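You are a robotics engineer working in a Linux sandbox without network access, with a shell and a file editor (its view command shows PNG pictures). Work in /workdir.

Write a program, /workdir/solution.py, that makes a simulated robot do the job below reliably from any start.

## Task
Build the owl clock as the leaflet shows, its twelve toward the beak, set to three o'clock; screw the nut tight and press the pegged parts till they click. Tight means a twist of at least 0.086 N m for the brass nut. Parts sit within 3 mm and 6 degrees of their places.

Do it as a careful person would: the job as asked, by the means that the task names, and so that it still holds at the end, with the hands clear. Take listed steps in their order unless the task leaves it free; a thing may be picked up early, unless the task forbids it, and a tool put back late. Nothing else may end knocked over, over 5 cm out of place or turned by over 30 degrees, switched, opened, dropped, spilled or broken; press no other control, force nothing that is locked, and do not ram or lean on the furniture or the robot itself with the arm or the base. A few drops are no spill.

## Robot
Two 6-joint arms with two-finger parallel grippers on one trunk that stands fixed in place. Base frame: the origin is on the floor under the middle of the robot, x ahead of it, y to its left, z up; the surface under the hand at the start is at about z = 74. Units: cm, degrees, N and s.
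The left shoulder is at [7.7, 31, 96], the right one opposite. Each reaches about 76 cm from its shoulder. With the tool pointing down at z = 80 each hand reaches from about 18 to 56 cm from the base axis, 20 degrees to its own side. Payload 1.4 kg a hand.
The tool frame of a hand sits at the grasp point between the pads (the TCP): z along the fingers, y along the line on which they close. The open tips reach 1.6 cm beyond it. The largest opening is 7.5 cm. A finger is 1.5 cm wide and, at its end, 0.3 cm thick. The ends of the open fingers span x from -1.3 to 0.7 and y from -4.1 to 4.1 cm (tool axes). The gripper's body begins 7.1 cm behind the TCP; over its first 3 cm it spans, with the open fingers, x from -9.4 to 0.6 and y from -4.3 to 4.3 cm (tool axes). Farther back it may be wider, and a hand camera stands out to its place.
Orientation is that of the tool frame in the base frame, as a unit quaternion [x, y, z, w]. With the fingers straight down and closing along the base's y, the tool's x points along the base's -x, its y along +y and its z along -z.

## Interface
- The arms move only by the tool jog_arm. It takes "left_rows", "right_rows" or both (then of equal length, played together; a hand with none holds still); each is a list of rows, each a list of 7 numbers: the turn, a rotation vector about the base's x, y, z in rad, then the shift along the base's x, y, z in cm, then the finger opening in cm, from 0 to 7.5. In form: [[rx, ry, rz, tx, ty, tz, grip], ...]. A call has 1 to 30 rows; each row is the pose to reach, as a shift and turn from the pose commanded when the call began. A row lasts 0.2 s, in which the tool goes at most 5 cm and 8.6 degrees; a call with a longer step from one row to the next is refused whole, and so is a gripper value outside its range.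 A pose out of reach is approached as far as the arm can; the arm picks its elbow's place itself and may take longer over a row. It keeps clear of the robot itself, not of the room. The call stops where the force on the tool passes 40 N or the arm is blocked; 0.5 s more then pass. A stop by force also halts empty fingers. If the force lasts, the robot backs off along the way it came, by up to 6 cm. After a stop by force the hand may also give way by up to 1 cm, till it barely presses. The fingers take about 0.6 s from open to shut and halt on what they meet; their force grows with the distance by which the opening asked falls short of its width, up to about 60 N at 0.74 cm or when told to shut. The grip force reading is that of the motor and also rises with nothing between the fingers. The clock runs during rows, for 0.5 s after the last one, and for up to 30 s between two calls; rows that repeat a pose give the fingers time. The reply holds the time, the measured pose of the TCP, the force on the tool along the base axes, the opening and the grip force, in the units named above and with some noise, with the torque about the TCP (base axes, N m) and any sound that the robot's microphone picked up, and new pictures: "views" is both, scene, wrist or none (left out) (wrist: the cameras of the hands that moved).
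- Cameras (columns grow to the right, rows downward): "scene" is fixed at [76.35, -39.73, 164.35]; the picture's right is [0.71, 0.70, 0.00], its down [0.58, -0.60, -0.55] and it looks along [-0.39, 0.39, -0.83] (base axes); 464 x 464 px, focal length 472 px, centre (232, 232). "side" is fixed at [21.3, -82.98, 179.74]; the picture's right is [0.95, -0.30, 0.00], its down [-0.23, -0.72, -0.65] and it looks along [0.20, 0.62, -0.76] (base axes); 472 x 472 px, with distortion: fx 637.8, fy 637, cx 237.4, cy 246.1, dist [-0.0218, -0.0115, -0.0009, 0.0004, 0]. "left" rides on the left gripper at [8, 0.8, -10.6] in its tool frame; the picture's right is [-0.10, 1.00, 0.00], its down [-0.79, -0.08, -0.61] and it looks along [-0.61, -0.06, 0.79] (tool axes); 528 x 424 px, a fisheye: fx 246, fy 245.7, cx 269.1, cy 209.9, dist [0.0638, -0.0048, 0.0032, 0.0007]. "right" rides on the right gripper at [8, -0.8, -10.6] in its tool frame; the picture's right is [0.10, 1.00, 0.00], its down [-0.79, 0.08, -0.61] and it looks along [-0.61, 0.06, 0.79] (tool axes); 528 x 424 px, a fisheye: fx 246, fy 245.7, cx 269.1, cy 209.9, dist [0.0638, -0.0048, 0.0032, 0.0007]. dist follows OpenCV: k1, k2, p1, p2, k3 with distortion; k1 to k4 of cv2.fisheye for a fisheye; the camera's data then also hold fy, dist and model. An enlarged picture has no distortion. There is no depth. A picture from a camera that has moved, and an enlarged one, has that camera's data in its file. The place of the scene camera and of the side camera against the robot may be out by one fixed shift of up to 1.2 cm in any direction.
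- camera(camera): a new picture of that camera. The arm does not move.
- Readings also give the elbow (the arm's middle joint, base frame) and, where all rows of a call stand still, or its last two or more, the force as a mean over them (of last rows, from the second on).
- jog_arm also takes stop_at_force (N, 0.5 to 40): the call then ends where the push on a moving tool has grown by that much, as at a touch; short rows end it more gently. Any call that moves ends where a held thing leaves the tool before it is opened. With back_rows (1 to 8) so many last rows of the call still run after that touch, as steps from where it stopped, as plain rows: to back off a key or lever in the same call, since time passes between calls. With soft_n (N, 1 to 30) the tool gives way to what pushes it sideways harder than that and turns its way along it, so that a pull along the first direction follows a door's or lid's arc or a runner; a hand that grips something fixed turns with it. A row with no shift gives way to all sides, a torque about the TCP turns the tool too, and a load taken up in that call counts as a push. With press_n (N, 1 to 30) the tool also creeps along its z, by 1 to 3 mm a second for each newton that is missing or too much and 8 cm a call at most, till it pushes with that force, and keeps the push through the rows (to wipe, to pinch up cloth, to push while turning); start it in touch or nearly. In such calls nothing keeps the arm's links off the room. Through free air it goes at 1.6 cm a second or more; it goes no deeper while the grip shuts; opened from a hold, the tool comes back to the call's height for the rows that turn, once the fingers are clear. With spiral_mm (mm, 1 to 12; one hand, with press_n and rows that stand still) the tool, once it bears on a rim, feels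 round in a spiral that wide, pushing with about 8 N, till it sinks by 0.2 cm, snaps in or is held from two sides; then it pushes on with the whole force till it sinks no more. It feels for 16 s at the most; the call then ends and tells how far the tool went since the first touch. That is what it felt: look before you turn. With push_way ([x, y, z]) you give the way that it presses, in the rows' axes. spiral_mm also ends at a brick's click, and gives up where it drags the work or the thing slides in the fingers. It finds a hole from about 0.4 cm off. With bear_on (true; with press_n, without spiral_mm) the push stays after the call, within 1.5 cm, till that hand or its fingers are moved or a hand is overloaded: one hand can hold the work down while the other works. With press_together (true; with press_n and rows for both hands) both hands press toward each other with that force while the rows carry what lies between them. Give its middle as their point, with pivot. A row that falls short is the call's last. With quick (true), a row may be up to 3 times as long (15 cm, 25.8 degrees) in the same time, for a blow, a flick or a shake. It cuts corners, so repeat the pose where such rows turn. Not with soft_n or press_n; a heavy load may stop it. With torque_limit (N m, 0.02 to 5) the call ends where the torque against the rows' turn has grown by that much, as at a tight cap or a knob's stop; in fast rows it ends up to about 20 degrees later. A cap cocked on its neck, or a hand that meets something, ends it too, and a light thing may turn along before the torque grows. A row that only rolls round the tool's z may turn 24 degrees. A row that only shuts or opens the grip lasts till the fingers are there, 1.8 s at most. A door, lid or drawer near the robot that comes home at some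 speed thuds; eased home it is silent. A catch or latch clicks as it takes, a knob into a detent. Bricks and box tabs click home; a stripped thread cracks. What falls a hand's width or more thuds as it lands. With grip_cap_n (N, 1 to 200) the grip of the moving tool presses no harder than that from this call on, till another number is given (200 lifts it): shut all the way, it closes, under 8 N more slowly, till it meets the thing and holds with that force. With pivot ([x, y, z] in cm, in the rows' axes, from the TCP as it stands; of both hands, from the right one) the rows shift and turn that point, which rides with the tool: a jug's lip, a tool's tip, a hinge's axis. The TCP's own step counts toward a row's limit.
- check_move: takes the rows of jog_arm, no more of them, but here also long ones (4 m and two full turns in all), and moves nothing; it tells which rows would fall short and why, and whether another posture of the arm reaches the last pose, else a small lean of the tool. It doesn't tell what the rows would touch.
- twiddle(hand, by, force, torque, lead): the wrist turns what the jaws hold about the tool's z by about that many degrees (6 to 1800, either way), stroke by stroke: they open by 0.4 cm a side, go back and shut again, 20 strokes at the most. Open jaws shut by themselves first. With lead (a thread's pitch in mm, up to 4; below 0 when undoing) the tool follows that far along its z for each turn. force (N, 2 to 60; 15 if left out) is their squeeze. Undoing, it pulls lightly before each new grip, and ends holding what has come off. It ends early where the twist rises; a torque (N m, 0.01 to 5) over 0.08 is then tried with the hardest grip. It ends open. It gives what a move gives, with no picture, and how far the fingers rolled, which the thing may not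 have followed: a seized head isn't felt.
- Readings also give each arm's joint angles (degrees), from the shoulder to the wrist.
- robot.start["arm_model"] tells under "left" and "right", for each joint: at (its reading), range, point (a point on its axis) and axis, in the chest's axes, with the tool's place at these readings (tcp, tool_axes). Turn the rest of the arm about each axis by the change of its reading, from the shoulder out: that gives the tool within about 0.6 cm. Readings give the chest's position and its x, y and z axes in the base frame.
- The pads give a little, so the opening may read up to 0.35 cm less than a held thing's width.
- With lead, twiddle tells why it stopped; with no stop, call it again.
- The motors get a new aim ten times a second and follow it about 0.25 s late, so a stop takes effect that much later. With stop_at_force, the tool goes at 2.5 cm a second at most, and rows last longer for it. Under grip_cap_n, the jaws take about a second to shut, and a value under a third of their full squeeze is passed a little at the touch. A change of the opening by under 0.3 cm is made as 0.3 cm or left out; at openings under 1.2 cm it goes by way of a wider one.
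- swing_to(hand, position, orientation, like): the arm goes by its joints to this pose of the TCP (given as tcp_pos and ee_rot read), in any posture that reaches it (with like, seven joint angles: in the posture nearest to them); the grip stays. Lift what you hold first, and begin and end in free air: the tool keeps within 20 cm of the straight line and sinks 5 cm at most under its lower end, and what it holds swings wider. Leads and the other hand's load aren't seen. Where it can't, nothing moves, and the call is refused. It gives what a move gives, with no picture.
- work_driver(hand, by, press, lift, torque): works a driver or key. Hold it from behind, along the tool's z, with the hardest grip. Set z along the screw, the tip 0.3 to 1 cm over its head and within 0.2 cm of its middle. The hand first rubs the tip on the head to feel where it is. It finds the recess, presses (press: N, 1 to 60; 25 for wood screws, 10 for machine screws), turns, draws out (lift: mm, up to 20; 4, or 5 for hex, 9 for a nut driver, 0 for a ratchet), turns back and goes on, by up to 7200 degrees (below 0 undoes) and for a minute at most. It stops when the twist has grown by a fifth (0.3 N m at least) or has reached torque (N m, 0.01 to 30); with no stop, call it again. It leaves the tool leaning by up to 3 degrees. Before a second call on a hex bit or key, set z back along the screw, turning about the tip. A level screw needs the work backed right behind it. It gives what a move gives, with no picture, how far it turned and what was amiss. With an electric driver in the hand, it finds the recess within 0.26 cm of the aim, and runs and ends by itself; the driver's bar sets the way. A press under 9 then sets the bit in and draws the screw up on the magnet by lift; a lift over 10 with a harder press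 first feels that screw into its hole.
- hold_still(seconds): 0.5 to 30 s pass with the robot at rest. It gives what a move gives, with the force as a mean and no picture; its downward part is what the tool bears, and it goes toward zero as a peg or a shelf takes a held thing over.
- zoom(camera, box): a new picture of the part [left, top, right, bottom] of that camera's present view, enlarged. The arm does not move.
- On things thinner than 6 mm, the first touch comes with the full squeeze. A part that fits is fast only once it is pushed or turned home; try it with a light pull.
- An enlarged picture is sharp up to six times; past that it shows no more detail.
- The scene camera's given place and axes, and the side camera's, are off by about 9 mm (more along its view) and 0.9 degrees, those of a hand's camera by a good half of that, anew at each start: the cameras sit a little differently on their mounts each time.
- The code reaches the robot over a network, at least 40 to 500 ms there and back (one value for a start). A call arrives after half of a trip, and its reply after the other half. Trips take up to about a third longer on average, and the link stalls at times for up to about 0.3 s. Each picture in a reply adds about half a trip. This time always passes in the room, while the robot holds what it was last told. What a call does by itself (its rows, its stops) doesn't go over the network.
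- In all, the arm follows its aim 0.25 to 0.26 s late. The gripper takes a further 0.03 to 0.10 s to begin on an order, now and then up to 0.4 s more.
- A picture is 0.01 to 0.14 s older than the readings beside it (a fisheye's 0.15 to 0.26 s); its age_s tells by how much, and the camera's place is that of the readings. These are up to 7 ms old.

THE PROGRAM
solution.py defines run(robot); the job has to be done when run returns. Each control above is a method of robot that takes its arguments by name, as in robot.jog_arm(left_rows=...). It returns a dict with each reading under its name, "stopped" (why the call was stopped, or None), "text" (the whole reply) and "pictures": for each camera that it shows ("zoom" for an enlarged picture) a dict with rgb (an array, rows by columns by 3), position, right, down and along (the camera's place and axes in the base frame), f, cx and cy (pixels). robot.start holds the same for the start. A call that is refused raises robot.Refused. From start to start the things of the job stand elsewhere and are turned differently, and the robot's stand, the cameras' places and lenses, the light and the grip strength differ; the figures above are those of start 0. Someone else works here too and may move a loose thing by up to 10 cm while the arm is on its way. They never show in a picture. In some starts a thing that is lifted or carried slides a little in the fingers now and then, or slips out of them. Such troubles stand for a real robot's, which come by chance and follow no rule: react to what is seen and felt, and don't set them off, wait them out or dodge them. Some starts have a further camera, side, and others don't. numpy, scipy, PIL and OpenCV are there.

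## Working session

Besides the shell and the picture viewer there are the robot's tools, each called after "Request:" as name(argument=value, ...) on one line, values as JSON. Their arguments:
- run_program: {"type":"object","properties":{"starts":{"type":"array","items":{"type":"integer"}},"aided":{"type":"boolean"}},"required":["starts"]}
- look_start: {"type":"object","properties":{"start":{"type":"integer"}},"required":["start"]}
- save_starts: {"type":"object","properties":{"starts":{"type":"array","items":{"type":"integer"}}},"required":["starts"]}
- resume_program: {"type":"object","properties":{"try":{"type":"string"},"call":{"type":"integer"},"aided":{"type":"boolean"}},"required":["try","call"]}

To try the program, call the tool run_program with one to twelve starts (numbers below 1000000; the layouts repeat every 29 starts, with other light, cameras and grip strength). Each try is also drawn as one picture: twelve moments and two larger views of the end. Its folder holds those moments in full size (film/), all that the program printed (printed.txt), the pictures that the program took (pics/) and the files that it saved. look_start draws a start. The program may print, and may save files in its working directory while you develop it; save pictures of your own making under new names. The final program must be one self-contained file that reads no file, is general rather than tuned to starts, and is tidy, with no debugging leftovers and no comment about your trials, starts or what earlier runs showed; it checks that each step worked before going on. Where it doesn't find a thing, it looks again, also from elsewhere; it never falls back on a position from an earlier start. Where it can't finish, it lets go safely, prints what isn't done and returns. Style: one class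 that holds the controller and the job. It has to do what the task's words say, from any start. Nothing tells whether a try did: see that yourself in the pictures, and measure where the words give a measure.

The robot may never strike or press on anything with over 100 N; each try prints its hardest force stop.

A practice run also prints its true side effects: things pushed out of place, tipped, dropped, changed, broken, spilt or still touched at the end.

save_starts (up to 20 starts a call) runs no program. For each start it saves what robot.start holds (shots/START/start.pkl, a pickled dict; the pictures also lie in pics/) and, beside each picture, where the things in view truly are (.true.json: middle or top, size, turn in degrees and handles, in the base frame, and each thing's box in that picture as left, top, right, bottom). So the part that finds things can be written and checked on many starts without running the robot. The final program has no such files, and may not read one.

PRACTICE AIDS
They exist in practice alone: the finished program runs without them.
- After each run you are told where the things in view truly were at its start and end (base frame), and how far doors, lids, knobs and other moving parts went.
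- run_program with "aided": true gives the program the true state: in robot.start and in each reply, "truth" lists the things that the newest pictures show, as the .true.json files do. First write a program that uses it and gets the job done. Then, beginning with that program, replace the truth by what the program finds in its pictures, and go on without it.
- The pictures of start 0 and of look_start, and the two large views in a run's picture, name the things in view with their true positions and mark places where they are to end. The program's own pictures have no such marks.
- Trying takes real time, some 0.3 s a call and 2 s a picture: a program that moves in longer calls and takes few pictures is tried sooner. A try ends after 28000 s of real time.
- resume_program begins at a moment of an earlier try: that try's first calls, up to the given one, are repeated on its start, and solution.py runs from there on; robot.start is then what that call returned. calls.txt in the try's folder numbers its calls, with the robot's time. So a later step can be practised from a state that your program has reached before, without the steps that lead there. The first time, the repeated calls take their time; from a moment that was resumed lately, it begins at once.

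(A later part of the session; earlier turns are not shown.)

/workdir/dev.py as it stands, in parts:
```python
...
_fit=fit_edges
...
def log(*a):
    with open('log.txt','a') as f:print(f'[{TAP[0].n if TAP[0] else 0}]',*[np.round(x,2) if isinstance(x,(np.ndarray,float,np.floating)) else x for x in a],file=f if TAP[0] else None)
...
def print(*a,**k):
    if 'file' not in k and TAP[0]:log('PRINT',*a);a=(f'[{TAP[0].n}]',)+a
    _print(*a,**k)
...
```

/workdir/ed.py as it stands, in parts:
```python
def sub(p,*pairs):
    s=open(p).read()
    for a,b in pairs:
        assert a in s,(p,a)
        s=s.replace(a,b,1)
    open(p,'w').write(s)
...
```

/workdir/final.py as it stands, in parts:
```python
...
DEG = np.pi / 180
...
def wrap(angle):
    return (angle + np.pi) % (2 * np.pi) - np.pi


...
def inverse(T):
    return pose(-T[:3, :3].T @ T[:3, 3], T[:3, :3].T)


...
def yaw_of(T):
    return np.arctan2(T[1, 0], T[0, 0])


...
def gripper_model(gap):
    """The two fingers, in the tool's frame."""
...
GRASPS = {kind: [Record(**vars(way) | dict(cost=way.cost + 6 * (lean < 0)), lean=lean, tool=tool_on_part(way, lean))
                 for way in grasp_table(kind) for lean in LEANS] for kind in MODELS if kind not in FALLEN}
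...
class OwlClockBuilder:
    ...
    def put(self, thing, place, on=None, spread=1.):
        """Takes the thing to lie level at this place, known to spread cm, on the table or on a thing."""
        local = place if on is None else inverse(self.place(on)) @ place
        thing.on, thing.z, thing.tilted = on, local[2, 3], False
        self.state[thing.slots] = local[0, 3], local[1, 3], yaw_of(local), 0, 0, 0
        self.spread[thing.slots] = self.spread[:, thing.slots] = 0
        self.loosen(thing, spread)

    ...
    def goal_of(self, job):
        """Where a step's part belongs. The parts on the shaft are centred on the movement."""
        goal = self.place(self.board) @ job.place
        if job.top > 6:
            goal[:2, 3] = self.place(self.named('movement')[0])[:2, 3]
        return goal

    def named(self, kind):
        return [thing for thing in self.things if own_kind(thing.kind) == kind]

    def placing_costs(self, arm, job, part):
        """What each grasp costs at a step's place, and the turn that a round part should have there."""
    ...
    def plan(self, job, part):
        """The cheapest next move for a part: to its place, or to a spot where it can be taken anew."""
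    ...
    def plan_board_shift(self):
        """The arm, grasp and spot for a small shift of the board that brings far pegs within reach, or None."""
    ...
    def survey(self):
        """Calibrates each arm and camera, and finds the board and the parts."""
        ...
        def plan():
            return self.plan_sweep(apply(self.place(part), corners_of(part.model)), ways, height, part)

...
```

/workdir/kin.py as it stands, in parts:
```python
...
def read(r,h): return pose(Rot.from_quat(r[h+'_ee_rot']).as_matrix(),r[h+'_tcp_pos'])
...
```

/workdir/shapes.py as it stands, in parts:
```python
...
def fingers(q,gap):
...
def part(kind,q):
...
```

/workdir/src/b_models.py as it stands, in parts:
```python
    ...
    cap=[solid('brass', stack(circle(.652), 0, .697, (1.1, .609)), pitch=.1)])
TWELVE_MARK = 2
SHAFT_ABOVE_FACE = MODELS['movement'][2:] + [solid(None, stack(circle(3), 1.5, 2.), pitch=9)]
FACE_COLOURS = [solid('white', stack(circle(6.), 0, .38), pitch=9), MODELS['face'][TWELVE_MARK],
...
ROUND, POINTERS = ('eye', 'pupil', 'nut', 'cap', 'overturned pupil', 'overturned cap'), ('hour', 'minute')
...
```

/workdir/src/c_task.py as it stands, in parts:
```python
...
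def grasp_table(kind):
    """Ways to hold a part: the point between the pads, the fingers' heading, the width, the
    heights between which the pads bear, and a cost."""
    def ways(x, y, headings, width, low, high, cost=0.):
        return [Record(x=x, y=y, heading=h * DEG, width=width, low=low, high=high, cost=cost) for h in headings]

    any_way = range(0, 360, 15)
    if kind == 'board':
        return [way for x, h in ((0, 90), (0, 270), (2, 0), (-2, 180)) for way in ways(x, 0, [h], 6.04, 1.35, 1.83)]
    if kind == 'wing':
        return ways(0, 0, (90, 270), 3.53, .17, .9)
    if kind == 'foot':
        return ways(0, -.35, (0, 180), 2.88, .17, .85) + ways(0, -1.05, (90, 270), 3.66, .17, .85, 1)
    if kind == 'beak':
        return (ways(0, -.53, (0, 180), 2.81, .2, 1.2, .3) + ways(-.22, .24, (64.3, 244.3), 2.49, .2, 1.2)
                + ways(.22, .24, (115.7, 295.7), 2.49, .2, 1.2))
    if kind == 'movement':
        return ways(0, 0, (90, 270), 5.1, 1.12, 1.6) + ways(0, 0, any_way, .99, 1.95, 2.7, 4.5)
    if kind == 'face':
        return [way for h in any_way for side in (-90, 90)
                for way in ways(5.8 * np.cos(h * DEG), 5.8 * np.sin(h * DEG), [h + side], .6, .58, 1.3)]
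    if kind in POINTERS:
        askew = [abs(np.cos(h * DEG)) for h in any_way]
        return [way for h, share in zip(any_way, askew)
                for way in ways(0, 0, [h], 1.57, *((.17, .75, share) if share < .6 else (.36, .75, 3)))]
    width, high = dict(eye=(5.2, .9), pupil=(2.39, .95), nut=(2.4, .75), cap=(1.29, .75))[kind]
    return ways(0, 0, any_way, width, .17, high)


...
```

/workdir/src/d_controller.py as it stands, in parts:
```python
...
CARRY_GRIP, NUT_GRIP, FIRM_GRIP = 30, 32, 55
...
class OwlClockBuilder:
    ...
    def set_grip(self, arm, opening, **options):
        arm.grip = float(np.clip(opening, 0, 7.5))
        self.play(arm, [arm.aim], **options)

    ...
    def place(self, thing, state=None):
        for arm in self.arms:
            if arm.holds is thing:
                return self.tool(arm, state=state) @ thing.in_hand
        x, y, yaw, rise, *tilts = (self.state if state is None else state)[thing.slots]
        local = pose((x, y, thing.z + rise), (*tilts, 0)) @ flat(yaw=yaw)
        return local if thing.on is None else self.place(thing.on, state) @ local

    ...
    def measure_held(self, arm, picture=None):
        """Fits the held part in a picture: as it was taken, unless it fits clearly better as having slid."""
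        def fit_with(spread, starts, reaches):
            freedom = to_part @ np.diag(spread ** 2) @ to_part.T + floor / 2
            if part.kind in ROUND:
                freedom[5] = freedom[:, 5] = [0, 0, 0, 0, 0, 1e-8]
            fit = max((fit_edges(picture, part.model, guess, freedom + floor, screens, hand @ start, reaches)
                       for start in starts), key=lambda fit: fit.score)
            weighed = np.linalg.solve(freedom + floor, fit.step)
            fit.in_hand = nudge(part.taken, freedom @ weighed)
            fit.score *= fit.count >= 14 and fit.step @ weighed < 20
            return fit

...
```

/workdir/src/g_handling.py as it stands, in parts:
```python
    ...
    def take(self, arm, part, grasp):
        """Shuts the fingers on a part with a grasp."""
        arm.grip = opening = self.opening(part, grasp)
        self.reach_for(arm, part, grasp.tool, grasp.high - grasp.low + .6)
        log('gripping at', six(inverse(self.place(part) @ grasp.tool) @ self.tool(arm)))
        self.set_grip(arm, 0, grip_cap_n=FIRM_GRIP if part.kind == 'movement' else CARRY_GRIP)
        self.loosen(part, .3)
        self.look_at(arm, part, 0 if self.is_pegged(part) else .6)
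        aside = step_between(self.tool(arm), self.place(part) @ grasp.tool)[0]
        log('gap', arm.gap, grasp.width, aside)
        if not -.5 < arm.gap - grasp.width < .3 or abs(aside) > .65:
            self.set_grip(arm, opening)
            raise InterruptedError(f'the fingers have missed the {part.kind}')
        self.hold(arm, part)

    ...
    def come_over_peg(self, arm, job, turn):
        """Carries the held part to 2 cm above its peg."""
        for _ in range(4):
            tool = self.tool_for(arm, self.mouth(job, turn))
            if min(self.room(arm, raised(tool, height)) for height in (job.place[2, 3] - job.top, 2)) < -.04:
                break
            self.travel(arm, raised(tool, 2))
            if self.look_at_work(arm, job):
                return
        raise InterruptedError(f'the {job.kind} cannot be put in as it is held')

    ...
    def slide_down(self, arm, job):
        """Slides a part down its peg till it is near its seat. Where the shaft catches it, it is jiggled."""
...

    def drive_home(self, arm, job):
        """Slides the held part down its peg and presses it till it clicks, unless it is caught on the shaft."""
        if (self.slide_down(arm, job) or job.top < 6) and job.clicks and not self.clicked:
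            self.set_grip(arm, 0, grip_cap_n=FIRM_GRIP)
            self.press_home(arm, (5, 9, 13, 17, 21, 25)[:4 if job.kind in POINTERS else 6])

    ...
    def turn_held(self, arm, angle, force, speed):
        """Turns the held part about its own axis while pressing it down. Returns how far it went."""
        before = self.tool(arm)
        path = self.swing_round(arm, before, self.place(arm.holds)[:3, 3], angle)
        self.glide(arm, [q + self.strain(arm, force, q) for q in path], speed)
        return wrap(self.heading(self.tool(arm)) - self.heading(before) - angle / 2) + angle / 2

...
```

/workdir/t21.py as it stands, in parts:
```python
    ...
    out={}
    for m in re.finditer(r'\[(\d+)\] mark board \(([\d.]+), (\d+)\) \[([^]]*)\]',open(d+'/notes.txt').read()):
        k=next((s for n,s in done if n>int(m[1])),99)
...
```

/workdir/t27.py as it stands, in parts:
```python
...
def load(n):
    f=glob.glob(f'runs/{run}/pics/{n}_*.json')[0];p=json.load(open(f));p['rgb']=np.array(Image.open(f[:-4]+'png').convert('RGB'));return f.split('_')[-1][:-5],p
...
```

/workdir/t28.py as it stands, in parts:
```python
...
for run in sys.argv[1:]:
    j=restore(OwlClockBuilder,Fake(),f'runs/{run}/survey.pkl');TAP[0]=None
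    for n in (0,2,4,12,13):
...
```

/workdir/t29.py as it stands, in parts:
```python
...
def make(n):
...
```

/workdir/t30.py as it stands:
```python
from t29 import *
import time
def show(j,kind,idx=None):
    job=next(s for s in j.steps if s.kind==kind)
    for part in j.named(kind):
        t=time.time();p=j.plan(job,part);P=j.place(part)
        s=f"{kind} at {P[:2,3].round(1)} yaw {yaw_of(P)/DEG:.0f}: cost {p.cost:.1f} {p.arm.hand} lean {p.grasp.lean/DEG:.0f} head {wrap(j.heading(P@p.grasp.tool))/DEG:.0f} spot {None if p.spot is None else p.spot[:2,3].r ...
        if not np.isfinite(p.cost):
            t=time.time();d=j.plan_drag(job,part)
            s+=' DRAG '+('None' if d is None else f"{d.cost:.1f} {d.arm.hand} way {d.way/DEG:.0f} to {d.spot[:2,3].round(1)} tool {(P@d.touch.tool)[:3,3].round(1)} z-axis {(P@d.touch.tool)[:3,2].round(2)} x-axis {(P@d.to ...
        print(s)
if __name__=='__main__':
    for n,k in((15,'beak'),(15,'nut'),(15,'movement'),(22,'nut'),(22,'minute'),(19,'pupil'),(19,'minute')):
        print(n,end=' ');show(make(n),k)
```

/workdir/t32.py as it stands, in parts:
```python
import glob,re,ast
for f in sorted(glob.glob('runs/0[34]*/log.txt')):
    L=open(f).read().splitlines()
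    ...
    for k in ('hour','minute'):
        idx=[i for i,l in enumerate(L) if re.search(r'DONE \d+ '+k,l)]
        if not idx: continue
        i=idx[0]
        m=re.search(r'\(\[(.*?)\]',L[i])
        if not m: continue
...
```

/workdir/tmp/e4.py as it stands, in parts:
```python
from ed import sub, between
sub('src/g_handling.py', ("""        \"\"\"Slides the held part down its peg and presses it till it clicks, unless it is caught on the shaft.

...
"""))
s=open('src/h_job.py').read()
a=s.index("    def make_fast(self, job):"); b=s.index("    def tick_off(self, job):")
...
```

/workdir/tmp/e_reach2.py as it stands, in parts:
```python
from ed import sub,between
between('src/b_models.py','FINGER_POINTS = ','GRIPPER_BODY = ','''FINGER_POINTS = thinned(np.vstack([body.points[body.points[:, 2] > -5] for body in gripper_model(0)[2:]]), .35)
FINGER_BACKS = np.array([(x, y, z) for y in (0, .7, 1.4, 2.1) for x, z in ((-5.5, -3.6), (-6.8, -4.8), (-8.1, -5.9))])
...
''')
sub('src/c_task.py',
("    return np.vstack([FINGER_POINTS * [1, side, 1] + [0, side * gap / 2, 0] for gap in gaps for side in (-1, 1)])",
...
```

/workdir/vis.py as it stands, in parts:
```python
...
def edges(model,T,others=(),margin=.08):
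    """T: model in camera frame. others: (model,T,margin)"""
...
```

```bash
cd /workdir && cat > t33.py <<'E'
import glob,re,pickle,os
from dev import *
rows=[]
for f in sorted(glob.glob('runs/0[34]*/log.txt')):
    L=open(f).read().splitlines();D=os.path.dirname(f)
    if '043_' in f or not os.path.exists(D+'/survey.pkl') or not os.path.exists(D+'/notes.txt'):continue
    try:d=pickle.load(open(D+'/survey.pkl','rb'))[0]
    except Exception as e:continue
    N=open(D+'/notes.txt').read().splitlines()
    for k in ('hour','minute'):
        idx=[i for i,l in enumerate(L) if re.search(r'DONE \d+ '+k,l)]
        if not idx: continue
        i=idx[0];m=re.search(r'\(\[(.*?)\]',L[i])
        if not m: continue
        y=float(m.group(1).split(',')[3])+(90 if k=='hour' else 0)
        pl=[l for l in L[:i] if ' plan '+k in l][-1].split()
        li=[l for l in L[:i] if ' lifted ' in l][-1];c=int(re.match(r'\[(\d+)',li)[1]);e=int(re.match(r'\[(\d+)',L[i])[1])
        p=f'{D}/fits/{c:04d}_{k}.pk2'
        if not os.path.exists(p):continue
        a=pickle.load(open(p,'rb'))[2];arm=d['arms'][HANDS.index(pl[3])]
        T=arm.mount@a[0];ang=np.arcsin(T[1,1])/DEG
        looks=[float(l.split()[-1].rstrip(']')) for l in N if ' look ' in l and c<int(re.match(r'\[(\d+)',l)[1])<e and l.split()[-1]!=']']
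        rows.append((round(abs(ang)/15)*15,k,D[5:],f'ang {ang:+.0f} dir {np.sign(T[0,1]):+.0f} lean {pl[4]} err {y:+.0f} lifted',re.findall(r'\[(.*?)\]',li)[1].split()[-1],looks[:1],looks[-1:]))
for r in sorted(rows):print(*r)
E
python t33.py
```

```text
0 hour 036_start34 ang +1 dir -1 lean 8.0 err +0 lifted 0.62 [0.04] [0.07]
0 hour 036_start35 ang -1 dir -1 lean 8.0 err +1 lifted -0.83 [0.13] [0.12]
0 hour 036_start40 ang -1 dir -1 lean 8.0 err +1 lifted -0.76 [0.05] [0.16]
0 hour 036_start42 ang +1 dir -1 lean 8.0 err +0 lifted 1.46 [0.06] [0.02]
0 hour 039_start62 ang +1 dir -1 lean 24.0 err +0 lifted 0.97 [0.01] [-0.01]
0 hour 039_start67 ang +1 dir -1 lean 8.0 err -1 lifted 0.86 [0.04] [0.12]
0 hour 040_start43 ang -1 dir +1 lean 16.0 err +1 lifted -13.71 [-1.25] [-1.25]
0 hour 041_start58 ang +2 dir -1 lean 8.0 err +0 lifted 2.44 [0.04] [0.04]
0 hour 041_start61 ang +1 dir -1 lean 8.0 err +0 lifted 0.9 [0.03] [0.01]
0 hour 041_start62 ang -1 dir -1 lean 16.0 err +0 lifted -0.63 [-0.04] [-0.03]
0 hour 041_start63 ang -1 dir -1 lean 8.0 err +0 lifted -0.65 [0.01] [0.04]
0 hour 041_start64 ang -0 dir -1 lean 8.0 err +1 lifted -0.33 [0.08] [0.09]
0 hour 041_start65 ang -1 dir -1 lean 8.0 err +0 lifted -1.37 [0.14] [0.14]
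0 hour 042_start66 ang +1 dir -1 lean 8.0 err +0 lifted 0.51 [0.06] [0.04]
0 hour 042_start67 ang +1 dir -1 lean 8.0 err -1 lifted 1.38 [-0.86] [-0.91]
0 hour 042_start68 ang -1 dir -1 lean 8.0 err +1 lifted -0.98 [0.02] [0.15]
0 hour 042_start69 ang -0 dir -1 lean 8.0 err +0 lifted -0.42 [0.04] [0.03]
0 hour 042_start91 ang +0 dir -1 lean 16.0 err +1 lifted 0.24 [-0.03] [-0.03]
0 hour 044_start90 ang +2 dir -1 lean 8.0 err -1 lifted 1.76 [-0.05] [0.04]
0 hour 044_start92 ang +0 dir -1 lean 8.0 err +0 lifted 0.35 [-0.08] [-0.08]
0 hour 044_start93 ang -2 dir -1 lean 8.0 err +0 lifted -1.81 [0.12] [0.12]
0 hour 044_start94 ang -2 dir -1 lean 8.0 err +0 lifted -1.66 [0.11] [0.11]
0 hour 044_start99 ang -0 dir -1 lean 8.0 err +0 lifted -0.17 [-0.01] [0.01]
0 hour 047_start15 ang +1 dir -1 lean 8.0 err +0 lifted 1.18 [0.03] [-0.06]
0 minute 036_start30 ang +1 dir -1 lean 8.0 err +0 lifted 0.73 [0.05] [0.05]
0 minute 036_start35 ang -1 dir -1 lean 8.0 err +0 lifted -1.27 [0.01] [0.05]
0 minute 036_start40 ang -1 dir -1 lean 0.0 err +0 lifted -1.2 [0.02] [0.06]
0 minute 039_start43 ang -1 dir -1 lean 8.0 err +0 lifted -1.29 [0.02] [0.11]
0 minute 039_start67 ang +1 dir -1 lean 8.0 err -1 lifted 1.13 [0.05] [-0.06]
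0 minute 041_start59 ang -2 dir -1 lean 8.0 err +0 lifted -2.24 [0.09] [0.12]
0 minute 041_start60 ang -1 dir -1 lean 0.0 err -1 lifted -0.84 [0.06] [0.07]
0 minute 041_start61 ang +2 dir -1 lean 8.0 err +0 lifted 1.94 [0.05] [-0.08]
0 minute 041_start64 ang +0 dir -1 lean 8.0 err +0 lifted 0.33 [0.05] [0.02]
0 minute 041_start65 ang -1 dir -1 lean 8.0 err +0 lifted -1.01 [0.08] [0.16]
0 minute 042_start69 ang +1 dir -1 lean 0.0 err +0 lifted 0.87 [-0.01] [-0.02]
0 minute 042_start72 ang +1 dir -1 lean 16.0 err +0 lifted 1.05 [0.03] [0.04]
0 minute 044_start88 ang +1 dir -1 lean 8.0 err +0 lifted 1.11 [0.07] [0.05]
0 minute 044_start89 ang +2 dir -1 lean 0.0 err +0 lifted 1.52 [0.15] [-0.89]
0 minute 044_start90 ang +1 dir -1 lean 8.0 err +0 lifted 1.03 [0.04] [-0.03]
0 minute 044_start93 ang +1 dir -1 lean 8.0 err +0 lifted 0.84 [0.02] [0.01]
0 minute 044_start94 ang -0 dir -1 lean 8.0 err +0 lifted -0.27 [0.06] [0.08]
0 minute 047_start15 ang +1 dir -1 lean 8.0 err +0 lifted 0.73 [0.01] [-0.07]
0 minute 047_start16 ang -1 dir -1 lean 8.0 err +0 lifted -0.67 [0.06] [0.06]
0 minute 048_start19 ang +1 dir -1 lean 8.0 err +0 lifted 0.86 [0.07] [0.02]
0 minute 048_start48 ang -0 dir -1 lean 8.0 err +0 lifted -0.23 [0.04] [0.09]
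0 minute 048_start77 ang +0 dir -1 lean 8.0 err +0 lifted 0.13 [0.08] [0.04]
15 hour 036_start30 ang +22 dir -1 lean 8.0 err +1 lifted -7.85 [1.77] [1.99]
15 hour 039_start43 ang -16 dir +1 lean 0.0 err +1 lifted 0.55 [0.16] [0.15]
15 hour 039_start60 ang -17 dir +1 lean 8.0 err +0 lifted 1.62 [0.03] [0.12]
15 hour 040_start62 ang +16 dir -1 lean 16.0 err +0 lifted 1.38 [0.33] [0.39]
15 hour 041_start60 ang -22 dir +1 lean 0.0 err +0 lifted -7.53 [0.04] [-0.04]
15 hour 042_start72 ang +15 dir +1 lean 8.0 err +0 lifted 0.19 [-0.14] [-0.12]
15 hour 044_start87 ang +15 dir -1 lean 0.0 err +1 lifted 0.26 [0.04] [0.04]
15 hour 044_start88 ang +15 dir -1 lean 0.0 err +0 lifted -0.15 [0.15] [0.18]
15 hour 048_start4 ang -16 dir -1 lean 16.0 err +5 lifted -0.64 [3.32] [3.31]
15 minute 036_start41 ang +14 dir -1 lean 0.0 err +0 lifted -0.56 [0.17] [0.01]
15 minute 039_start60 ang +17 dir -1 lean 8.0 err +0 lifted 2.47 [0.45] [0.45]
15 minute 041_start62 ang -12 dir -1 lean 0.0 err +0 lifted 2.51 [-0.02] [-0.02]
15 minute 042_start70 ang +15 dir -1 lean 0.0 err +0 lifted -0.18 [0.12] [-0.61]
15 minute 042_start91 ang -14 dir -1 lean 0.0 err +1 lifted 0.64 [0.03] [-0.02]
15 minute 044_start99 ang +14 dir -1 lean 0.0 err -1 lifted -0.71 [-2.64] [-2.87]
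30 hour 036_start37 ang +28 dir -1 lean 16.0 err +1 lifted -1.79 [-0.09] [3.15]
30 hour 041_start59 ang +30 dir -1 lean 0.0 err +2 lifted 0.12 [-0.21] [-0.16]
30 hour 042_start71 ang -30 dir -1 lean 8.0 err -1 lifted -0.33 [0.18] [0.12]
30 hour 044_start89 ang -28 dir +1 lean 0.0 err +0 lifted -2.37 [-0.21] [-0.05]
30 hour 047_start16 ang -29 dir -1 lean 0.0 err +0 lifted 0.59 [0.13] [0.35]
30 hour 047_start22 ang +32 dir -1 lean 16.0 err -1 lifted 1.79 [0.59] [0.78]
30 hour 048_start19 ang -24 dir -1 lean 8.0 err +0 lifted 5.82 [0.04] [0.13]
30 hour 048_start77 ang -24 dir -1 lean 8.0 err +0 lifted 6.08 [0.02] [-0.07]
30 minute 039_start62 ang +30 dir +1 lean 24.0 err +0 lifted -0.11 [-0.19] [-0.16]
30 minute 041_start58 ang +28 dir -1 lean 8.0 err +0 lifted -2.13 [0.45] [0.44]
30 minute 042_start67 ang -30 dir -1 lean 0.0 err +0 lifted 0.12 [-0.26] [-0.26]
30 minute 042_start68 ang -27 dir -1 lean 8.0 err +0 lifted 3.4 [-0.16] [-0.16]
30 minute 044_start87 ang +26 dir -1 lean 8.0 err +0 lifted -3.84 [0.31] [0.44]
30 minute 047_start22 ang +31 dir -1 lean 16.0 err +0 lifted 1.42 [0.47] [0.86]
30 minute 048_start4 ang +29 dir -1 lean 16.0 err +5 lifted -0.99 [0.39] [0.07]
45 hour 048_start48 ang -38 dir -1 lean 8.0 err +37 lifted -7.64 [0.12] [0.07]
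60 hour 036_start41 ang +59 dir +1 lean 8.0 err +0 lifted 1.29 [0.27] [0.23]
60 hour 042_start70 ang +59 dir +1 lean 0.0 err +0 lifted 1.14 [0.06] [-0.05]
75 minute 040_start62 ang +72 dir +1 lean 16.0 err -2 lifted 2.78 [0.05] [0.43]
90 minute 036_start34 ang +89 dir +1 lean 8.0 err -1 lifted 0.51 [0.25] [0.32]
90 minute 036_start37 ang +90 dir +1 lean 8.0 err -1 lifted 0.29 [0.31] [0.22]
90 minute 036_start42 ang +90 dir +1 lean 8.0 err -1 lifted 0.01 [0.36] [0.28]
90 minute 040_start43 ang +88 dir +1 lean 8.0 err -1 lifted 1.51 [0.05] [-0.05]
90 minute 041_start63 ang +89 dir +1 lean 8.0 err +0 lifted 1.3 [0.32] [0.18]
90 minute 042_start66 ang +89 dir +1 lean 8.0 err -1 lifted 0.57 [0.31] [0.24]
90 minute 042_start71 ang +90 dir +1 lean 8.0 err -1 lifted 0.17 [0.36] [0.26]
90 minute 044_start92 ang +86 dir +1 lean 8.0 err +0 lifted 3.97 [0.13] [0.31]
```

```bash
cd /workdir && grep -n "def hand_screens" -A8 src/d_controller.py; cat > t34.py <<'E'
import glob,re,pickle,os
from dev import *
from dev import _fit
rows=[]
for f in sorted(glob.glob('runs/0[34]*/log.txt')):
    L=open(f).read().splitlines();D=os.path.dirname(f)
    if '043_' in f or not os.path.exists(D+'/survey.pkl') or not os.path.exists(D+'/notes.txt'):continue
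    try:d=pickle.load(open(D+'/survey.pkl','rb'))[0]
    except Exception as e:continue
    N=open(D+'/notes.txt').read().splitlines()
    for k in ('hour','minute'):
        idx=[i for i,l in enumerate(L) if re.search(r'DONE \d+ '+k,l)]
        if not idx: continue
        i=idx[0]
        pl=[l for l in L[:i] if ' plan '+k in l][-1].split()
        li=[l for l in L[:i] if ' lifted ' in l][-1];c=int(re.match(r'\[(\d+)',li)[1]);e=int(re.match(r'\[(\d+)',L[i])[1])
        arm=d['arms'][HANDS.index(pl[3])];H=inverse(arm.mount);scr=[(gripper_model(1.47),H,.1),(GRIPPER_BODY,H,.3)]
        cs=[c]+[int(re.match(r'\[(\d+)',l)[1]) for l in N if ' look ' in l and c<int(re.match(r'\[(\d+)',l)[1])<e][:3]
        out=[];ang=None
        for c in cs:
            p=f'{D}/fits/{c:04d}_{k}.pk2'
            if not os.path.exists(p):continue
            pic,kind,a,kw=pickle.load(open(p,'rb'));pic['rgb']=cv2.imdecode(pic['rgb'],1);pic=prepared(pic) if 'prepared' in globals() else pic
            if 'smooth' not in pic:pic['smooth']=smoothed(pic['rgb'])
            T=arm.mount@a[0];ang=np.arcsin(T[1,1])/DEG
            F=_fit(pic,MODELS[k],a[0],a[1],scr,*a[3:]);b=F.edges.body==1
            out.append(f'{F.score:.2f} {F.good[b].sum()}/{b.sum()}')
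        if out:rows.append((round(abs(ang)/15)*15,k,D[5:],f'dir {np.sign(T[0,1]):+.0f} lean {pl[4]}',' | '.join(out)))
for r in sorted(rows):print(*r)
E
grep -n "smooth" src/*.py | head
```

```text
290:    def hand_screens(arm):
291-        """The hand and what it holds, with poses in its camera's frame."""
292-        hand = inverse(arm.mount)
293-        held = [(arm.holds.model, hand @ arm.holds.in_hand, .12)] if arm.holds else []
294-        return [(gripper_model(arm.gap), hand, .1), (GRIPPER_BODY, hand, .3)] + held
295-
296-    def screens(self, arm, seen):
297-        """What may hide a thing from the arm's camera, with poses in the camera's frame."""
298-        back = inverse(self.camera(arm))
src/c_pictures.py:126:    colours = sum(sample(picture['smooth'], lines + k * along[:, None]) for k in (-1, 0, 1)) / 3
src/c_pictures.py:181:    blurred = cv2.GaussianBlur(picture['smooth'], (0, 0), gap / 2)
src/c_pictures.py:211:    light = tone('any', picture['smooth'])
src/c_pictures.py:276:    colours = sample(picture['smooth'], pixels) + 5
src/d_controller.py:194:        """Follows a path of joint angles smoothly, each motor leading by its joint's friction."""
src/d_controller.py:282:        return dict(picture, smooth=cv2.GaussianBlur(picture['rgb'].astype('f4'), (0, 0), .7))
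```

```bash
cd /workdir && sed -i "s/smoothed(pic\['rgb'\])/cv2.GaussianBlur(pic['rgb'].astype('f4'), (0, 0), .7)/" t34.py && python t34.py | awk '{printf "%s\n",$0}' | cut -c1-120
```

```text
0 hour 036_start34 dir -1 lean 8.0 0.76 27/27 | 0.67 27/28 | 0.68 28/28
0 hour 036_start35 dir -1 lean 8.0 1.00 35/35 | 0.69 33/35 | 0.71 35/35
0 hour 036_start40 dir -1 lean 8.0 0.92 30/30 | 0.68 29/30 | 0.68 29/30 | 0.66 27/29
0 hour 036_start42 dir -1 lean 8.0 0.85 31/31 | 0.70 30/30 | 0.67 28/30
0 hour 039_start62 dir -1 lean 24.0 1.00 28/28 | 0.99 27/28 | 1.00 28/28
0 hour 039_start67 dir -1 lean 8.0 0.71 35/35 | 0.70 34/35 | 0.70 36/36
0 hour 040_start43 dir +1 lean 16.0 0.85 40/41 | 0.98 39/41 | 1.00 41/41
0 hour 041_start58 dir -1 lean 8.0 0.79 25/25 | 0.68 23/25 | 0.68 25/25
0 hour 041_start61 dir -1 lean 8.0 0.80 35/35 | 0.71 35/35 | 0.71 35/35
0 hour 041_start62 dir -1 lean 16.0 0.99 31/31 | 0.97 31/31 | 0.97 31/31
0 hour 041_start63 dir -1 lean 8.0 0.76 34/34 | 0.70 33/34 | 0.71 34/34
0 hour 041_start64 dir -1 lean 8.0 0.82 35/35 | 0.70 34/35 | 0.71 35/35
0 hour 041_start65 dir -1 lean 8.0 0.93 28/28 | 0.67 28/29 | 0.68 29/29
0 hour 042_start66 dir -1 lean 8.0 0.71 35/35 | 0.71 35/35 | 0.71 35/35
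0 hour 042_start67 dir -1 lean 8.0 0.76 36/36 | 0.71 35/35 | 0.70 34/35
0 hour 042_start68 dir -1 lean 8.0 1.00 27/27 | 0.66 25/26 | 0.64 26/26 | 0.62 24/26
0 hour 042_start69 dir -1 lean 8.0 0.94 34/34 | 0.72 33/34 | 0.72 34/34
0 hour 042_start91 dir -1 lean 16.0 1.00 32/32 | 0.93 30/32 | 0.91 32/32
0 hour 044_start90 dir -1 lean 8.0 0.83 24/24 | 0.67 24/24 | 0.64 22/24
0 hour 044_start92 dir -1 lean 8.0 0.74 34/34 | 0.70 33/34 | 0.71 34/34
0 hour 044_start93 dir -1 lean 8.0 1.00 34/34 | 0.70 33/34 | 0.71 34/34
0 hour 044_start94 dir -1 lean 8.0 0.87 35/35 | 0.72 35/35 | 0.72 35/35
0 hour 044_start99 dir -1 lean 8.0 0.76 24/24 | 0.73 23/24 | 0.68 23/24
0 hour 047_start15 dir -1 lean 8.0 0.80 31/31 | 0.70 31/31 | 0.62 25/31 | 0.66 28/31
0 minute 036_start30 dir -1 lean 8.0 0.92 52/52 | 0.88 52/52 | 0.95 52/52
0 minute 036_start35 dir -1 lean 8.0 0.95 52/52 | 0.95 52/52 | 0.95 52/52 | 0.92 53/53
0 minute 036_start40 dir -1 lean 0.0 0.93 54/54 | 0.96 54/54 | 0.93 54/54
0 minute 039_start43 dir -1 lean 8.0 0.94 52/52 | 0.98 52/52 | 0.95 52/52 | 0.93 51/52
0 minute 039_start67 dir -1 lean 8.0 0.95 53/53 | 0.90 53/53 | 0.88 52/53 | 0.89 52/53
0 minute 041_start59 dir -1 lean 8.0 0.93 53/53 | 0.95 53/53 | 0.98 53/53
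0 minute 041_start60 dir -1 lean 0.0 0.89 54/54 | 0.85 54/54 | 0.91 53/54 | 0.95 54/54
0 minute 041_start61 dir -1 lean 8.0 0.95 52/52 | 0.95 52/52 | 0.96 52/52 | 0.89 51/53
0 minute 041_start64 dir -1 lean 8.0 0.95 52/52 | 0.95 51/52 | 0.89 48/52
0 minute 041_start65 dir -1 lean 8.0 0.93 52/52 | 0.94 52/52 | 0.94 52/52
0 minute 042_start69 dir -1 lean 0.0 0.91 54/54 | 0.95 54/54 | 0.96 54/54
0 minute 042_start72 dir -1 lean 16.0 0.99 49/49 | 1.00 49/49 | 0.90 49/49
0 minute 044_start88 dir -1 lean 8.0 0.96 52/52 | 0.98 52/52 | 0.98 52/52 | 0.95 52/52
0 minute 044_start89 dir -1 lean 0.0 0.87 30/30 | 0.87 30/30 | 0.90 30/30 | 0.90 31/31
0 minute 044_start90 dir -1 lean 8.0 0.97 52/52 | 0.97 52/52 | 0.90 50/52 | 0.93 52/52
0 minute 044_start93 dir -1 lean 8.0 1.00 52/52 | 0.98 52/52 | 0.92 48/52
0 minute 044_start94 dir -1 lean 8.0 0.94 52/52 | 0.96 52/52 | 0.90 50/52
0 minute 047_start15 dir -1 lean 8.0 0.95 52/52 | 0.87 52/52 | 0.88 49/52 | 0.90 50/52
0 minute 047_start16 dir -1 lean 8.0 0.99 52/52 | 0.97 52/52 | 0.90 50/52 | 0.94 52/52
0 minute 048_start19 dir -1 lean 8.0 1.00 32/32 | 0.90 29/32 | 0.91 31/32 | 0.83 29/32
0 minute 048_start48 dir -1 lean 8.0 0.92 52/52 | 0.95 52/52 | 0.94 52/52 | 0.96 52/52
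0 minute 048_start77 dir -1 lean 8.0 0.97 52/52 | 0.92 52/52 | 0.92 52/52
15 hour 036_start30 dir -1 lean 8.0 0.89 10/10 | 0.82 8/9 | 0.87 9/9
15 hour 039_start43 dir +1 lean 0.0 0.76 42/42 | 0.72 39/42 | 0.73 41/42
15 hour 039_start60 dir +1 lean 8.0 0.84 42/42 | 0.74 37/42 | 0.69 36/41
15 hour 040_start62 dir -1 lean 16.0 1.00 12/12 | 0.98 12/12 | 0.95 12/12
15 hour 041_start60 dir +1 lean 0.0 0.75 43/43 | 0.66 35/43 | 0.71 38/43
15 hour 042_start72 dir +1 lean 8.0 0.80 42/42 | 0.97 39/42 | 0.92 39/42
15 hour 044_start87 dir -1 lean 0.0 0.68 13/13 | 0.65 12/13 | 0.66 13/13
15 hour 044_start88 dir -1 lean 0.0 0.82 15/15 | 0.64 13/15 | 0.67 15/15
15 hour 048_start4 dir -1 lean 16.0 0.98 15/15 | 1.00 21/21 | 0.99 20/20
15 minute 036_start41 dir -1 lean 0.0 0.92 8/8 | 0.82 8/8 | 0.82 8/8 | 0.81 8/8
15 minute 039_start60 dir -1 lean 8.0 0.90 9/9 | 0.88 9/9 | 0.88 7/9
15 minute 041_start62 dir -1 lean 0.0 0.91 25/25 | 0.83 25/25 | 0.88 25/25 | 0.86 24/25
15 minute 042_start70 dir -1 lean 0.0 0.91 14/14 | 0.83 14/14 | 0.83 14/14 | 0.82 14/14
15 minute 042_start91 dir -1 lean 0.0 0.91 23/23 | 0.78 23/23 | 0.87 23/23 | 0.87 23/23
15 minute 044_start99 dir -1 lean 0.0 0.94 13/13 | 0.86 17/17 | 0.84 18/18 | 0.88 18/18
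30 hour 036_start37 dir -1 lean 16.0 1.00 6/6 | 0.92 1/6 | 1.00 4/4
30 hour 041_start59 dir -1 lean 0.0 0.67 8/8 | 0.65 8/8 | 0.67 8/8
30 hour 042_start71 dir -1 lean 8.0 0.66 8/8 | 0.64 8/8 | 0.62 8/8
30 hour 044_start89 dir +1 lean 0.0 0.76 43/43 | 0.76 43/43 | 0.74 43/43
30 hour 047_start16 dir -1 lean 0.0 0.66 8/8 | 0.69 9/9 | 0.67 8/9
30 hour 047_start22 dir -1 lean 16.0 1.00 3/3 | 1.00 3/3 | 1.00 4/4 | 1.00 6/6
30 hour 048_start19 dir -1 lean 8.0 0.78 11/11 | 0.63 11/11 | 0.71 11/11
30 hour 048_start77 dir -1 lean 8.0 0.25 10/11 | 0.24 10/12 | 0.26 10/11
30 minute 039_start62 dir +1 lean 24.0 1.00 58/58 | 0.90 56/58 | 0.89 58/58
30 minute 041_start58 dir -1 lean 8.0 1.00 3/3 | 0.89 3/3 | 0.86 3/3
30 minute 042_start67 dir -1 lean 0.0 0.90 5/5 | 0.78 6/6 | 0.85 5/5 | 0.90 5/5
30 minute 042_start68 dir -1 lean 8.0 0.94 8/8 | 0.90 6/8 | 0.69 4/7
30 minute 044_start87 dir -1 lean 8.0 1.00 5/5 | 0.83 3/4 | 0.89 4/5 | 0.83 2/5
30 minute 047_start22 dir -1 lean 16.0 1.00 15/15 | 0.96 16/16 | 0.77 14/16 | 0.77 14/16
30 minute 048_start4 dir -1 lean 16.0 0.95 2/2 | 0.95 2/2 | 0.70 1/2 | 0.74 2/2
45 hour 048_start48 dir -1 lean 8.0 0.67 0/4 | 0.63 1/3 | 0.54 0/4
60 hour 036_start41 dir +1 lean 8.0 1.00 40/40 | 0.84 40/40 | 0.82 40/40
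60 hour 042_start70 dir +1 lean 0.0 0.77 40/40 | 0.78 40/40 | 0.74 40/40
75 minute 040_start62 dir +1 lean 16.0 1.00 58/58 | 0.97 56/58 | 0.86 57/58
90 minute 036_start34 dir +1 lean 8.0 1.00 54/54 | 0.87 53/54 | 0.91 53/54 | 0.92 54/54
90 minute 036_start37 dir +1 lean 8.0 1.00 55/55 | 0.93 55/55 | 0.93 55/55 | 0.93 55/55
90 minute 036_start42 dir +1 lean 8.0 0.93 55/55 | 0.95 55/55 | 0.93 54/55
90 minute 040_start43 dir +1 lean 8.0 0.98 54/54 | 0.93 54/54 | 0.93 54/54 | 0.92 54/54
90 minute 041_start63 dir +1 lean 8.0 1.00 55/55 | 0.91 55/55 | 0.94 55/55 | 0.93 55/55
90 minute 042_start66 dir +1 lean 8.0 1.00 55/55 | 0.87 55/55 | 0.93 55/55 | 0.93 54/55
90 minute 042_start71 dir +1 lean 8.0 0.94 55/55 | 0.94 54/55 | 0.93 54/55 | 0.95 55/55
90 minute 044_start92 dir +1 lean 8.0 1.00 54/54 | 0.77 54/54 | 0.93 52/54
```

```bash
cd /workdir && cat ed.py && mkdir -p tmp/src048 && cp src/*.py tmp/src048/ && cat > tmp/e60.py <<'E'
from ed import *
sub('src/c_task.py','''        askew = [abs(np.cos(h * DEG)) for h in any_way]
        return [way for h, share in zip(any_way, askew)
                for way in ways(0, 0, [h], 1.57, *((.17, .75, share) if share < .6 else (.36, .75, 3)))]
''','''        # Below 180 degrees the blade points away from the camera, and shows only midway between the fingers.
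        askew = [abs(np.cos(h * DEG)) for h in any_way]
        costs = [9 if h < 180 and h % 90 else 3 * share + (h % 90 > 0) for h, share in zip(any_way, askew)]
        return [way for h, share, cost in zip(any_way, askew, costs)
                for way in ways(0, 0, [h], 1.57, .17 if share < .6 else .36, .75, cost)]
''')
sub('src/b_models.py','TWELVE_MARK = 2\n','BLADE, TWELVE_MARK = 1, 2\n')
sub('src/d_controller.py','''            fit.score *= fit.count >= 14 and fit.step @ weighed < 20
''','''            blade = fit.good[(fit.edges.body == BLADE) & (part.kind in POINTERS)]
            fit.score *= fit.count >= 14 and fit.step @ weighed < 20 and 2 * blade.sum() >= len(blade)
''')
sub('src/g_handling.py',"FIRM_GRIP if part.kind == 'movement' else CARRY_GRIP","FIRM_GRIP if part.kind in ('movement', *POINTERS) else CARRY_GRIP")
sub('src/g_handling.py','''    def drive_home(self, arm, job):
        """Slides the held part down its peg and presses it till it clicks, unless it is caught on the shaft."""
        if (self.slide_down(arm, job) or job.top < 6) and job.clicks and not self.clicked:
            self.set_grip(arm, 0, grip_cap_n=FIRM_GRIP)
''','''    def turn_true(self, arm, job, tolerance):
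        """Turns the held part on its peg till it points the right way."""
        for _ in range(4):
            self.measure_held(arm)
            turn = wrap(yaw_of(self.goal_of(job)) - yaw_of(self.place(job.part)))
            log('true up', turn / DEG, SCORES[-1], rel(self, job.kind))
            if abs(turn) < tolerance or self.clicked and job.kind in POINTERS:
                break
            self.turn_held(arm, turn, 0, .5)

    def drive_home(self, arm, job):
        """Slides the held part down its peg and presses it till it clicks, unless it is caught on the shaft."""
        if (self.slide_down(arm, job) or job.top < 6) and job.clicks and not self.clicked:
            self.set_grip(arm, 0, grip_cap_n=FIRM_GRIP)
            if job.kind in POINTERS:
                self.turn_true(arm, job, 2.5 * DEG)
''')
sub('src/h_job.py','''        for _ in range(4):
            turn = wrap(yaw_of(self.goal_of(job)) - yaw_of(self.place(job.part)))
            log('true up', turn / DEG, rel(self, job.kind))
            if abs(turn) < DEG:
                break
            self.turn_held(arm, turn, 0, .5)
            self.measure_held(arm)
''','''        self.turn_true(arm, job, DEG)
''')
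E
PYTHONPATH=. python tmp/e60.py && python build.py; cat t31.py; grep -n "way.cost <= 1" src/c_task.py
```

```text
def sub(p,*pairs):
    s=open(p).read()
    for a,b in pairs:
        assert a in s,(p,a)
        s=s.replace(a,b,1)
    open(p,'w').write(s)
def between(p,a,b,new):
    s=open(p).read();i=s.index(a);k=s.index(b,i) if b else len(s)
    open(p,'w').write(s[:i]+new+s[k:])
"offline walk through a layout: plans of each step with the earlier parts in place"
from t30 import *
def walk(n,only=None):
    j=make(n);s=j.plan_board_shift()
    if s:j.put(j.board,s.spot);print('board shift',s.spot[:2,3].round(1),yaw_of(s.spot)/DEG)
    for job in j.steps:
        parts=[p for p in j.named(job.kind) if not p.done]
        if only is None or job.kind in only:
            t=time.time();p=min((j.plan(job,q) for q in parts),key=lambda p:p.cost);part=p.part;P=j.place(part)
            s=f"{n} {job.kind} at {P[:2,3].round(1)}: cost {p.cost:.1f} {p.arm.hand} lean {p.grasp.lean/DEG:.0f} head {wrap(j.heading(P@p.grasp.tool))/DEG:.0f} spot {None if p.spot is None else p.spot[:2,3].round(0)}"
            if not np.isfinite(p.cost):
                d=j.plan_drag(job,part)
                s+=' DRAG '+('None' if d is None else f"{d.cost:.1f} {d.arm.hand} way {d.way/DEG:.0f} to {d.spot[:2,3].round(1)} tool {(P@d.touch.tool)[:3,3].round(1)} z-axis {(P@d.touch.tool)[:3,2].round(2)} c {d.touch.cost:.1f}")
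            if only or p.grasp.lean<0 or p.cost>12:print(s,f'{time.time()-t:.1f}s',flush=True)
        else:part=min(parts,key=lambda p:j.place(p)[0,3])
        j.put(part,j.goal_of(job),j.board);part.done=True;job.part=part
if __name__=='__main__':
    walk(19,('pupil','minute'))
    for n in range(23):walk(n)
61:                                  for way in grasp_table(kind) if way.cost <= 1 for lean in TAKING_LEANS]Traceback (most recent call last):
  File "/workdir/tmp/e60.py", line 2, in <module>
    sub('src/c_task.py','''        askew = [abs(np.cos(h * DEG)) for h in any_way]
    ~~~^^^^^^^^^^^^^^^^^^^^^^^^^^^^^^^^^^^^^^^^^^^^^^^^^^^^^^^^^^^^^^^^^^^^^^^^^^^
            return [way for h, share in zip(any_way, askew)
            ^^^^^^^^^^^^^^^^^^^^^^^^^^^^^^^^^^^^^^^^^^^^^^^
    ...<5 lines>...
                    for way in ways(0, 0, [h], 1.57, .17 if share < .6 else .36, .75, cost)]
                    ^^^^^^^^^^^^^^^^^^^^^^^^^^^^^^^^^^^^^^^^^^^^^^^^^^^^^^^^^^^^^^^^^^^^^^^^
    ''')
    ^^^^
  File "/workdir/ed.py", line 3, in sub
    for a,b in pairs:
        ^^^
ValueError: too many values to unpack (expected 2)
```

```bash
cd /workdir && python - <<'E'
s=open('tmp/e60.py').read()
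s=s.replace("from ed import *","import ed\ndef sub(p,a,b):ed.sub(p,(a,b))")
s=s.replace('''        askew = [abs(np.cos(h * DEG)) for h in any_way]
        costs = [9 if h < 180 and h % 90 else 3 * share + (h % 90 > 0) for h, share in zip(any_way, askew)]
        return [way for h, share, cost in zip(any_way, askew, costs)
                for way in ways(0, 0, [h], 1.57, .17 if share < .6 else .36, .75, cost)]
''','''        askew = [abs(np.cos(h * DEG)) for h in any_way]
        return [way for h, share in zip(any_way, askew) for way in
                ways(0, 0, [h], 1.57, .17 if share < .6 else .36, .75, 9 if h < 180 and h % 90 else 3 * share)]
''')
open('tmp/e60.py','w').write(s)
E
PYTHONPATH=. python tmp/e60.py && python build.py; cat > t35.py <<'E'
from t30 import *
for n in range(23):
    j=make(n);s=j.plan_board_shift()
    if s:j.put(j.board,s.spot)
    out=[]
    for job in j.steps:
        parts=[p for p in j.named(job.kind) if not p.done];part=min(parts,key=lambda p:j.place(p)[0,3])
        if job.kind in POINTERS:
            p=j.plan(job,part)
            pl=min((float(c.min()),a.hand,round(GRASPS[job.kind][c.argmin()].heading/DEG),round(GRASPS[job.kind][c.argmin()].lean/DEG)) for a in j.arms for c in [j.placing_costs(a,job,part)[0]])
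            out.append(f"{job.kind} {p.cost:.1f} {p.arm.hand} h {p.grasp.heading/DEG:.0f} lean {p.grasp.lean/DEG:.0f} {'REGRASP' if p.spot is not None else ''} (best {pl[0]:.1f} {pl[1:]})")
        j.put(part,j.goal_of(job),j.board);part.done=True;job.part=part
    print(n,' | '.join(out),flush=True)
E
python t35.py
```

```text
unused globals []
lines 2377 long []
[0] working cost 1.26
0 hour 6.3 left h 225 lean 32 REGRASP (best 1.6 ('left', 90, 8)) | minute 1.8 left h 300 lean 0  (best 0.1 ('left', 90, 8))
[0] working cost 27.09
1 hour 3.9 left h 240 lean 16  (best 1.6 ('left', 90, 8)) | minute 6.4 left h 270 lean 45 REGRASP (best 0.1 ('left', 90, 8))
[0] working cost 1.69
2 hour 3.3 left h 240 lean 0  (best 1.6 ('left', 90, 8)) | minute 0.8 left h 90 lean 0  (best 0.1 ('left', 90, 8))
[0] working cost 1.82
3 hour 0.3 left h 90 lean 0  (best 0.3 ('left', 90, 0)) | minute 0.1 left h 90 lean 8  (best 0.1 ('left', 90, 8))
[0] working cost 155.82
[0] after shift 39.06 [ -3.93  -1.05   0.     0.     0.   -24.  ] 32.0
4 hour 2.9 left h 90 lean 16  (best 2.9 ('left', 90, 16)) | minute 4.6 left h 0 lean 16  (best 2.9 ('left', 240, 0))
[0] working cost 1.26
5 hour 1.6 left h 90 lean 8  (best 1.6 ('left', 90, 8)) | minute 2.7 left h 330 lean 8  (best 0.1 ('left', 90, 8))
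[0] working cost 6.76
6 hour 5.4 left h 285 lean 24 REGRASP (best 1.6 ('left', 90, 8)) | minute 0.1 left h 90 lean 8  (best 0.1 ('left', 90, 8))
[0] working cost 6.64
7 hour 2.7 left h 90 lean 8  (best 1.6 ('left', 90, 8)) | minute 5.8 left h 180 lean 39 REGRASP (best 0.1 ('left', 90, 8))
[0] working cost 12.46
8 hour 6.1 left h 90 lean 39 REGRASP (best 1.6 ('left', 90, 8)) | minute 2.7 left h 330 lean 8  (best 0.1 ('left', 90, 8))
[0] working cost 1.37
9 hour 5.6 left h 90 lean 32 REGRASP (best 1.6 ('left', 90, 8)) | minute 2.1 left h 90 lean 0  (best 0.1 ('left', 90, 8))
[0] working cost 27.71
10 hour 0.3 left h 90 lean 0  (best 0.3 ('left', 90, 0)) | minute 2.7 left h 330 lean 8  (best 0.1 ('left', 90, 8))
[0] working cost 20.94
11 hour 1.6 left h 90 lean 8  (best 1.6 ('left', 90, 8)) | minute 1.2 left h 90 lean 0  (best 0.1 ('left', 90, 8))
[0] working cost 15.33
12 hour 3.9 left h 315 lean 0  (best 2.7 ('left', 90, 16)) | minute 1.2 left h 270 lean 16  (best 1.2 ('left', 270, 16))
[0] working cost 1.26
13 hour 0.3 left h 90 lean 0  (best 0.3 ('left', 90, 0)) | minute 2.2 left h 315 lean 8  (best 0.1 ('left', 90, 8))
[0] working cost 1.68
14 hour 1.6 left h 90 lean 8  (best 1.6 ('left', 90, 8)) | minute 1.2 left h 90 lean 16  (best 0.1 ('left', 90, 8))
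[0] working cost 1.7
15 hour 1.6 left h 90 lean 8  (best 1.6 ('left', 90, 8)) | minute 0.1 left h 90 lean 8  (best 0.1 ('left', 90, 8))
[0] working cost 4.23
16 hour 3.5 left h 90 lean 16  (best 1.6 ('left', 90, 8)) | minute 1.2 left h 90 lean 16  (best 1.2 ('left', 90, 16))
[0] working cost 3.27
17 hour 2.4 left h 255 lean 8  (best 1.6 ('left', 90, 8)) | minute 2.4 left h 315 lean 0  (best 0.1 ('left', 90, 8))
[0] working cost 1.26
18 hour 2.0 left h 270 lean 0  (best 1.6 ('left', 90, 8)) | minute 2.4 left h 315 lean 0  (best 0.1 ('left', 90, 8))
[0] working cost 105.33
[0] after shift 4.28 [ -3.93   1.05   0.     0.     0.   -24.  ] 8.0
19 hour 4.5 left h 195 lean 8  (best 1.6 ('left', 90, 8)) | minute inf left h 0 lean -36  (best 0.1 ('left', 90, 8))
[0] working cost 1.26
20 hour 3.0 left h 240 lean 16  (best 1.6 ('left', 90, 8)) | minute 0.1 left h 90 lean 8  (best 0.1 ('left', 90, 8))
[0] working cost 47.77
21 hour 2.1 left h 90 lean 8  (best 2.1 ('left', 90, 8)) | minute 1.2 left h 90 lean 16  (best 1.2 ('left', 90, 16))
[0] working cost 2.05
22 hour 1.8 left h 90 lean 0  (best 1.6 ('left', 90, 8)) | minute 3.3 left h 0 lean 0  (best 0.1 ('left', 90, 8))
```

```bash
cd /workdir && cat > tmp/e61.py <<'E'
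from ed import *
sub('src/c_task.py',('''        askew = [abs(np.cos(h * DEG)) for h in any_way]
        return [way for h, share in zip(any_way, askew) for way in
                ways(0, 0, [h], 1.57, .17 if share < .6 else .36, .75, 9 if h < 180 and h % 90 else 3 * share)]
''','''        askew = [abs(np.cos(h * DEG)) for h in any_way]
        costs = [9 if h < 180 and h % 90 else min(4 * share, 3) for h, share in zip(any_way, askew)]
        return [way for h, share, cost in zip(any_way, askew, costs)
                for way in ways(0, 0, [h], 1.57, .17 if share < .6 else .36, .75, cost)]
'''),('way.cost <= 1 for','way.cost < 2.5 for'))
E
PYTHONPATH=. python tmp/e61.py && python build.py; cat solution.py
```

```text
unused globals []
lines 2378 long []
import sys
sys.path.insert(0,'/workdir')
from dev import *
def run(robot):
    j=OwlClockBuilder(tap(robot));instrument(j);j.build();final(j)
```

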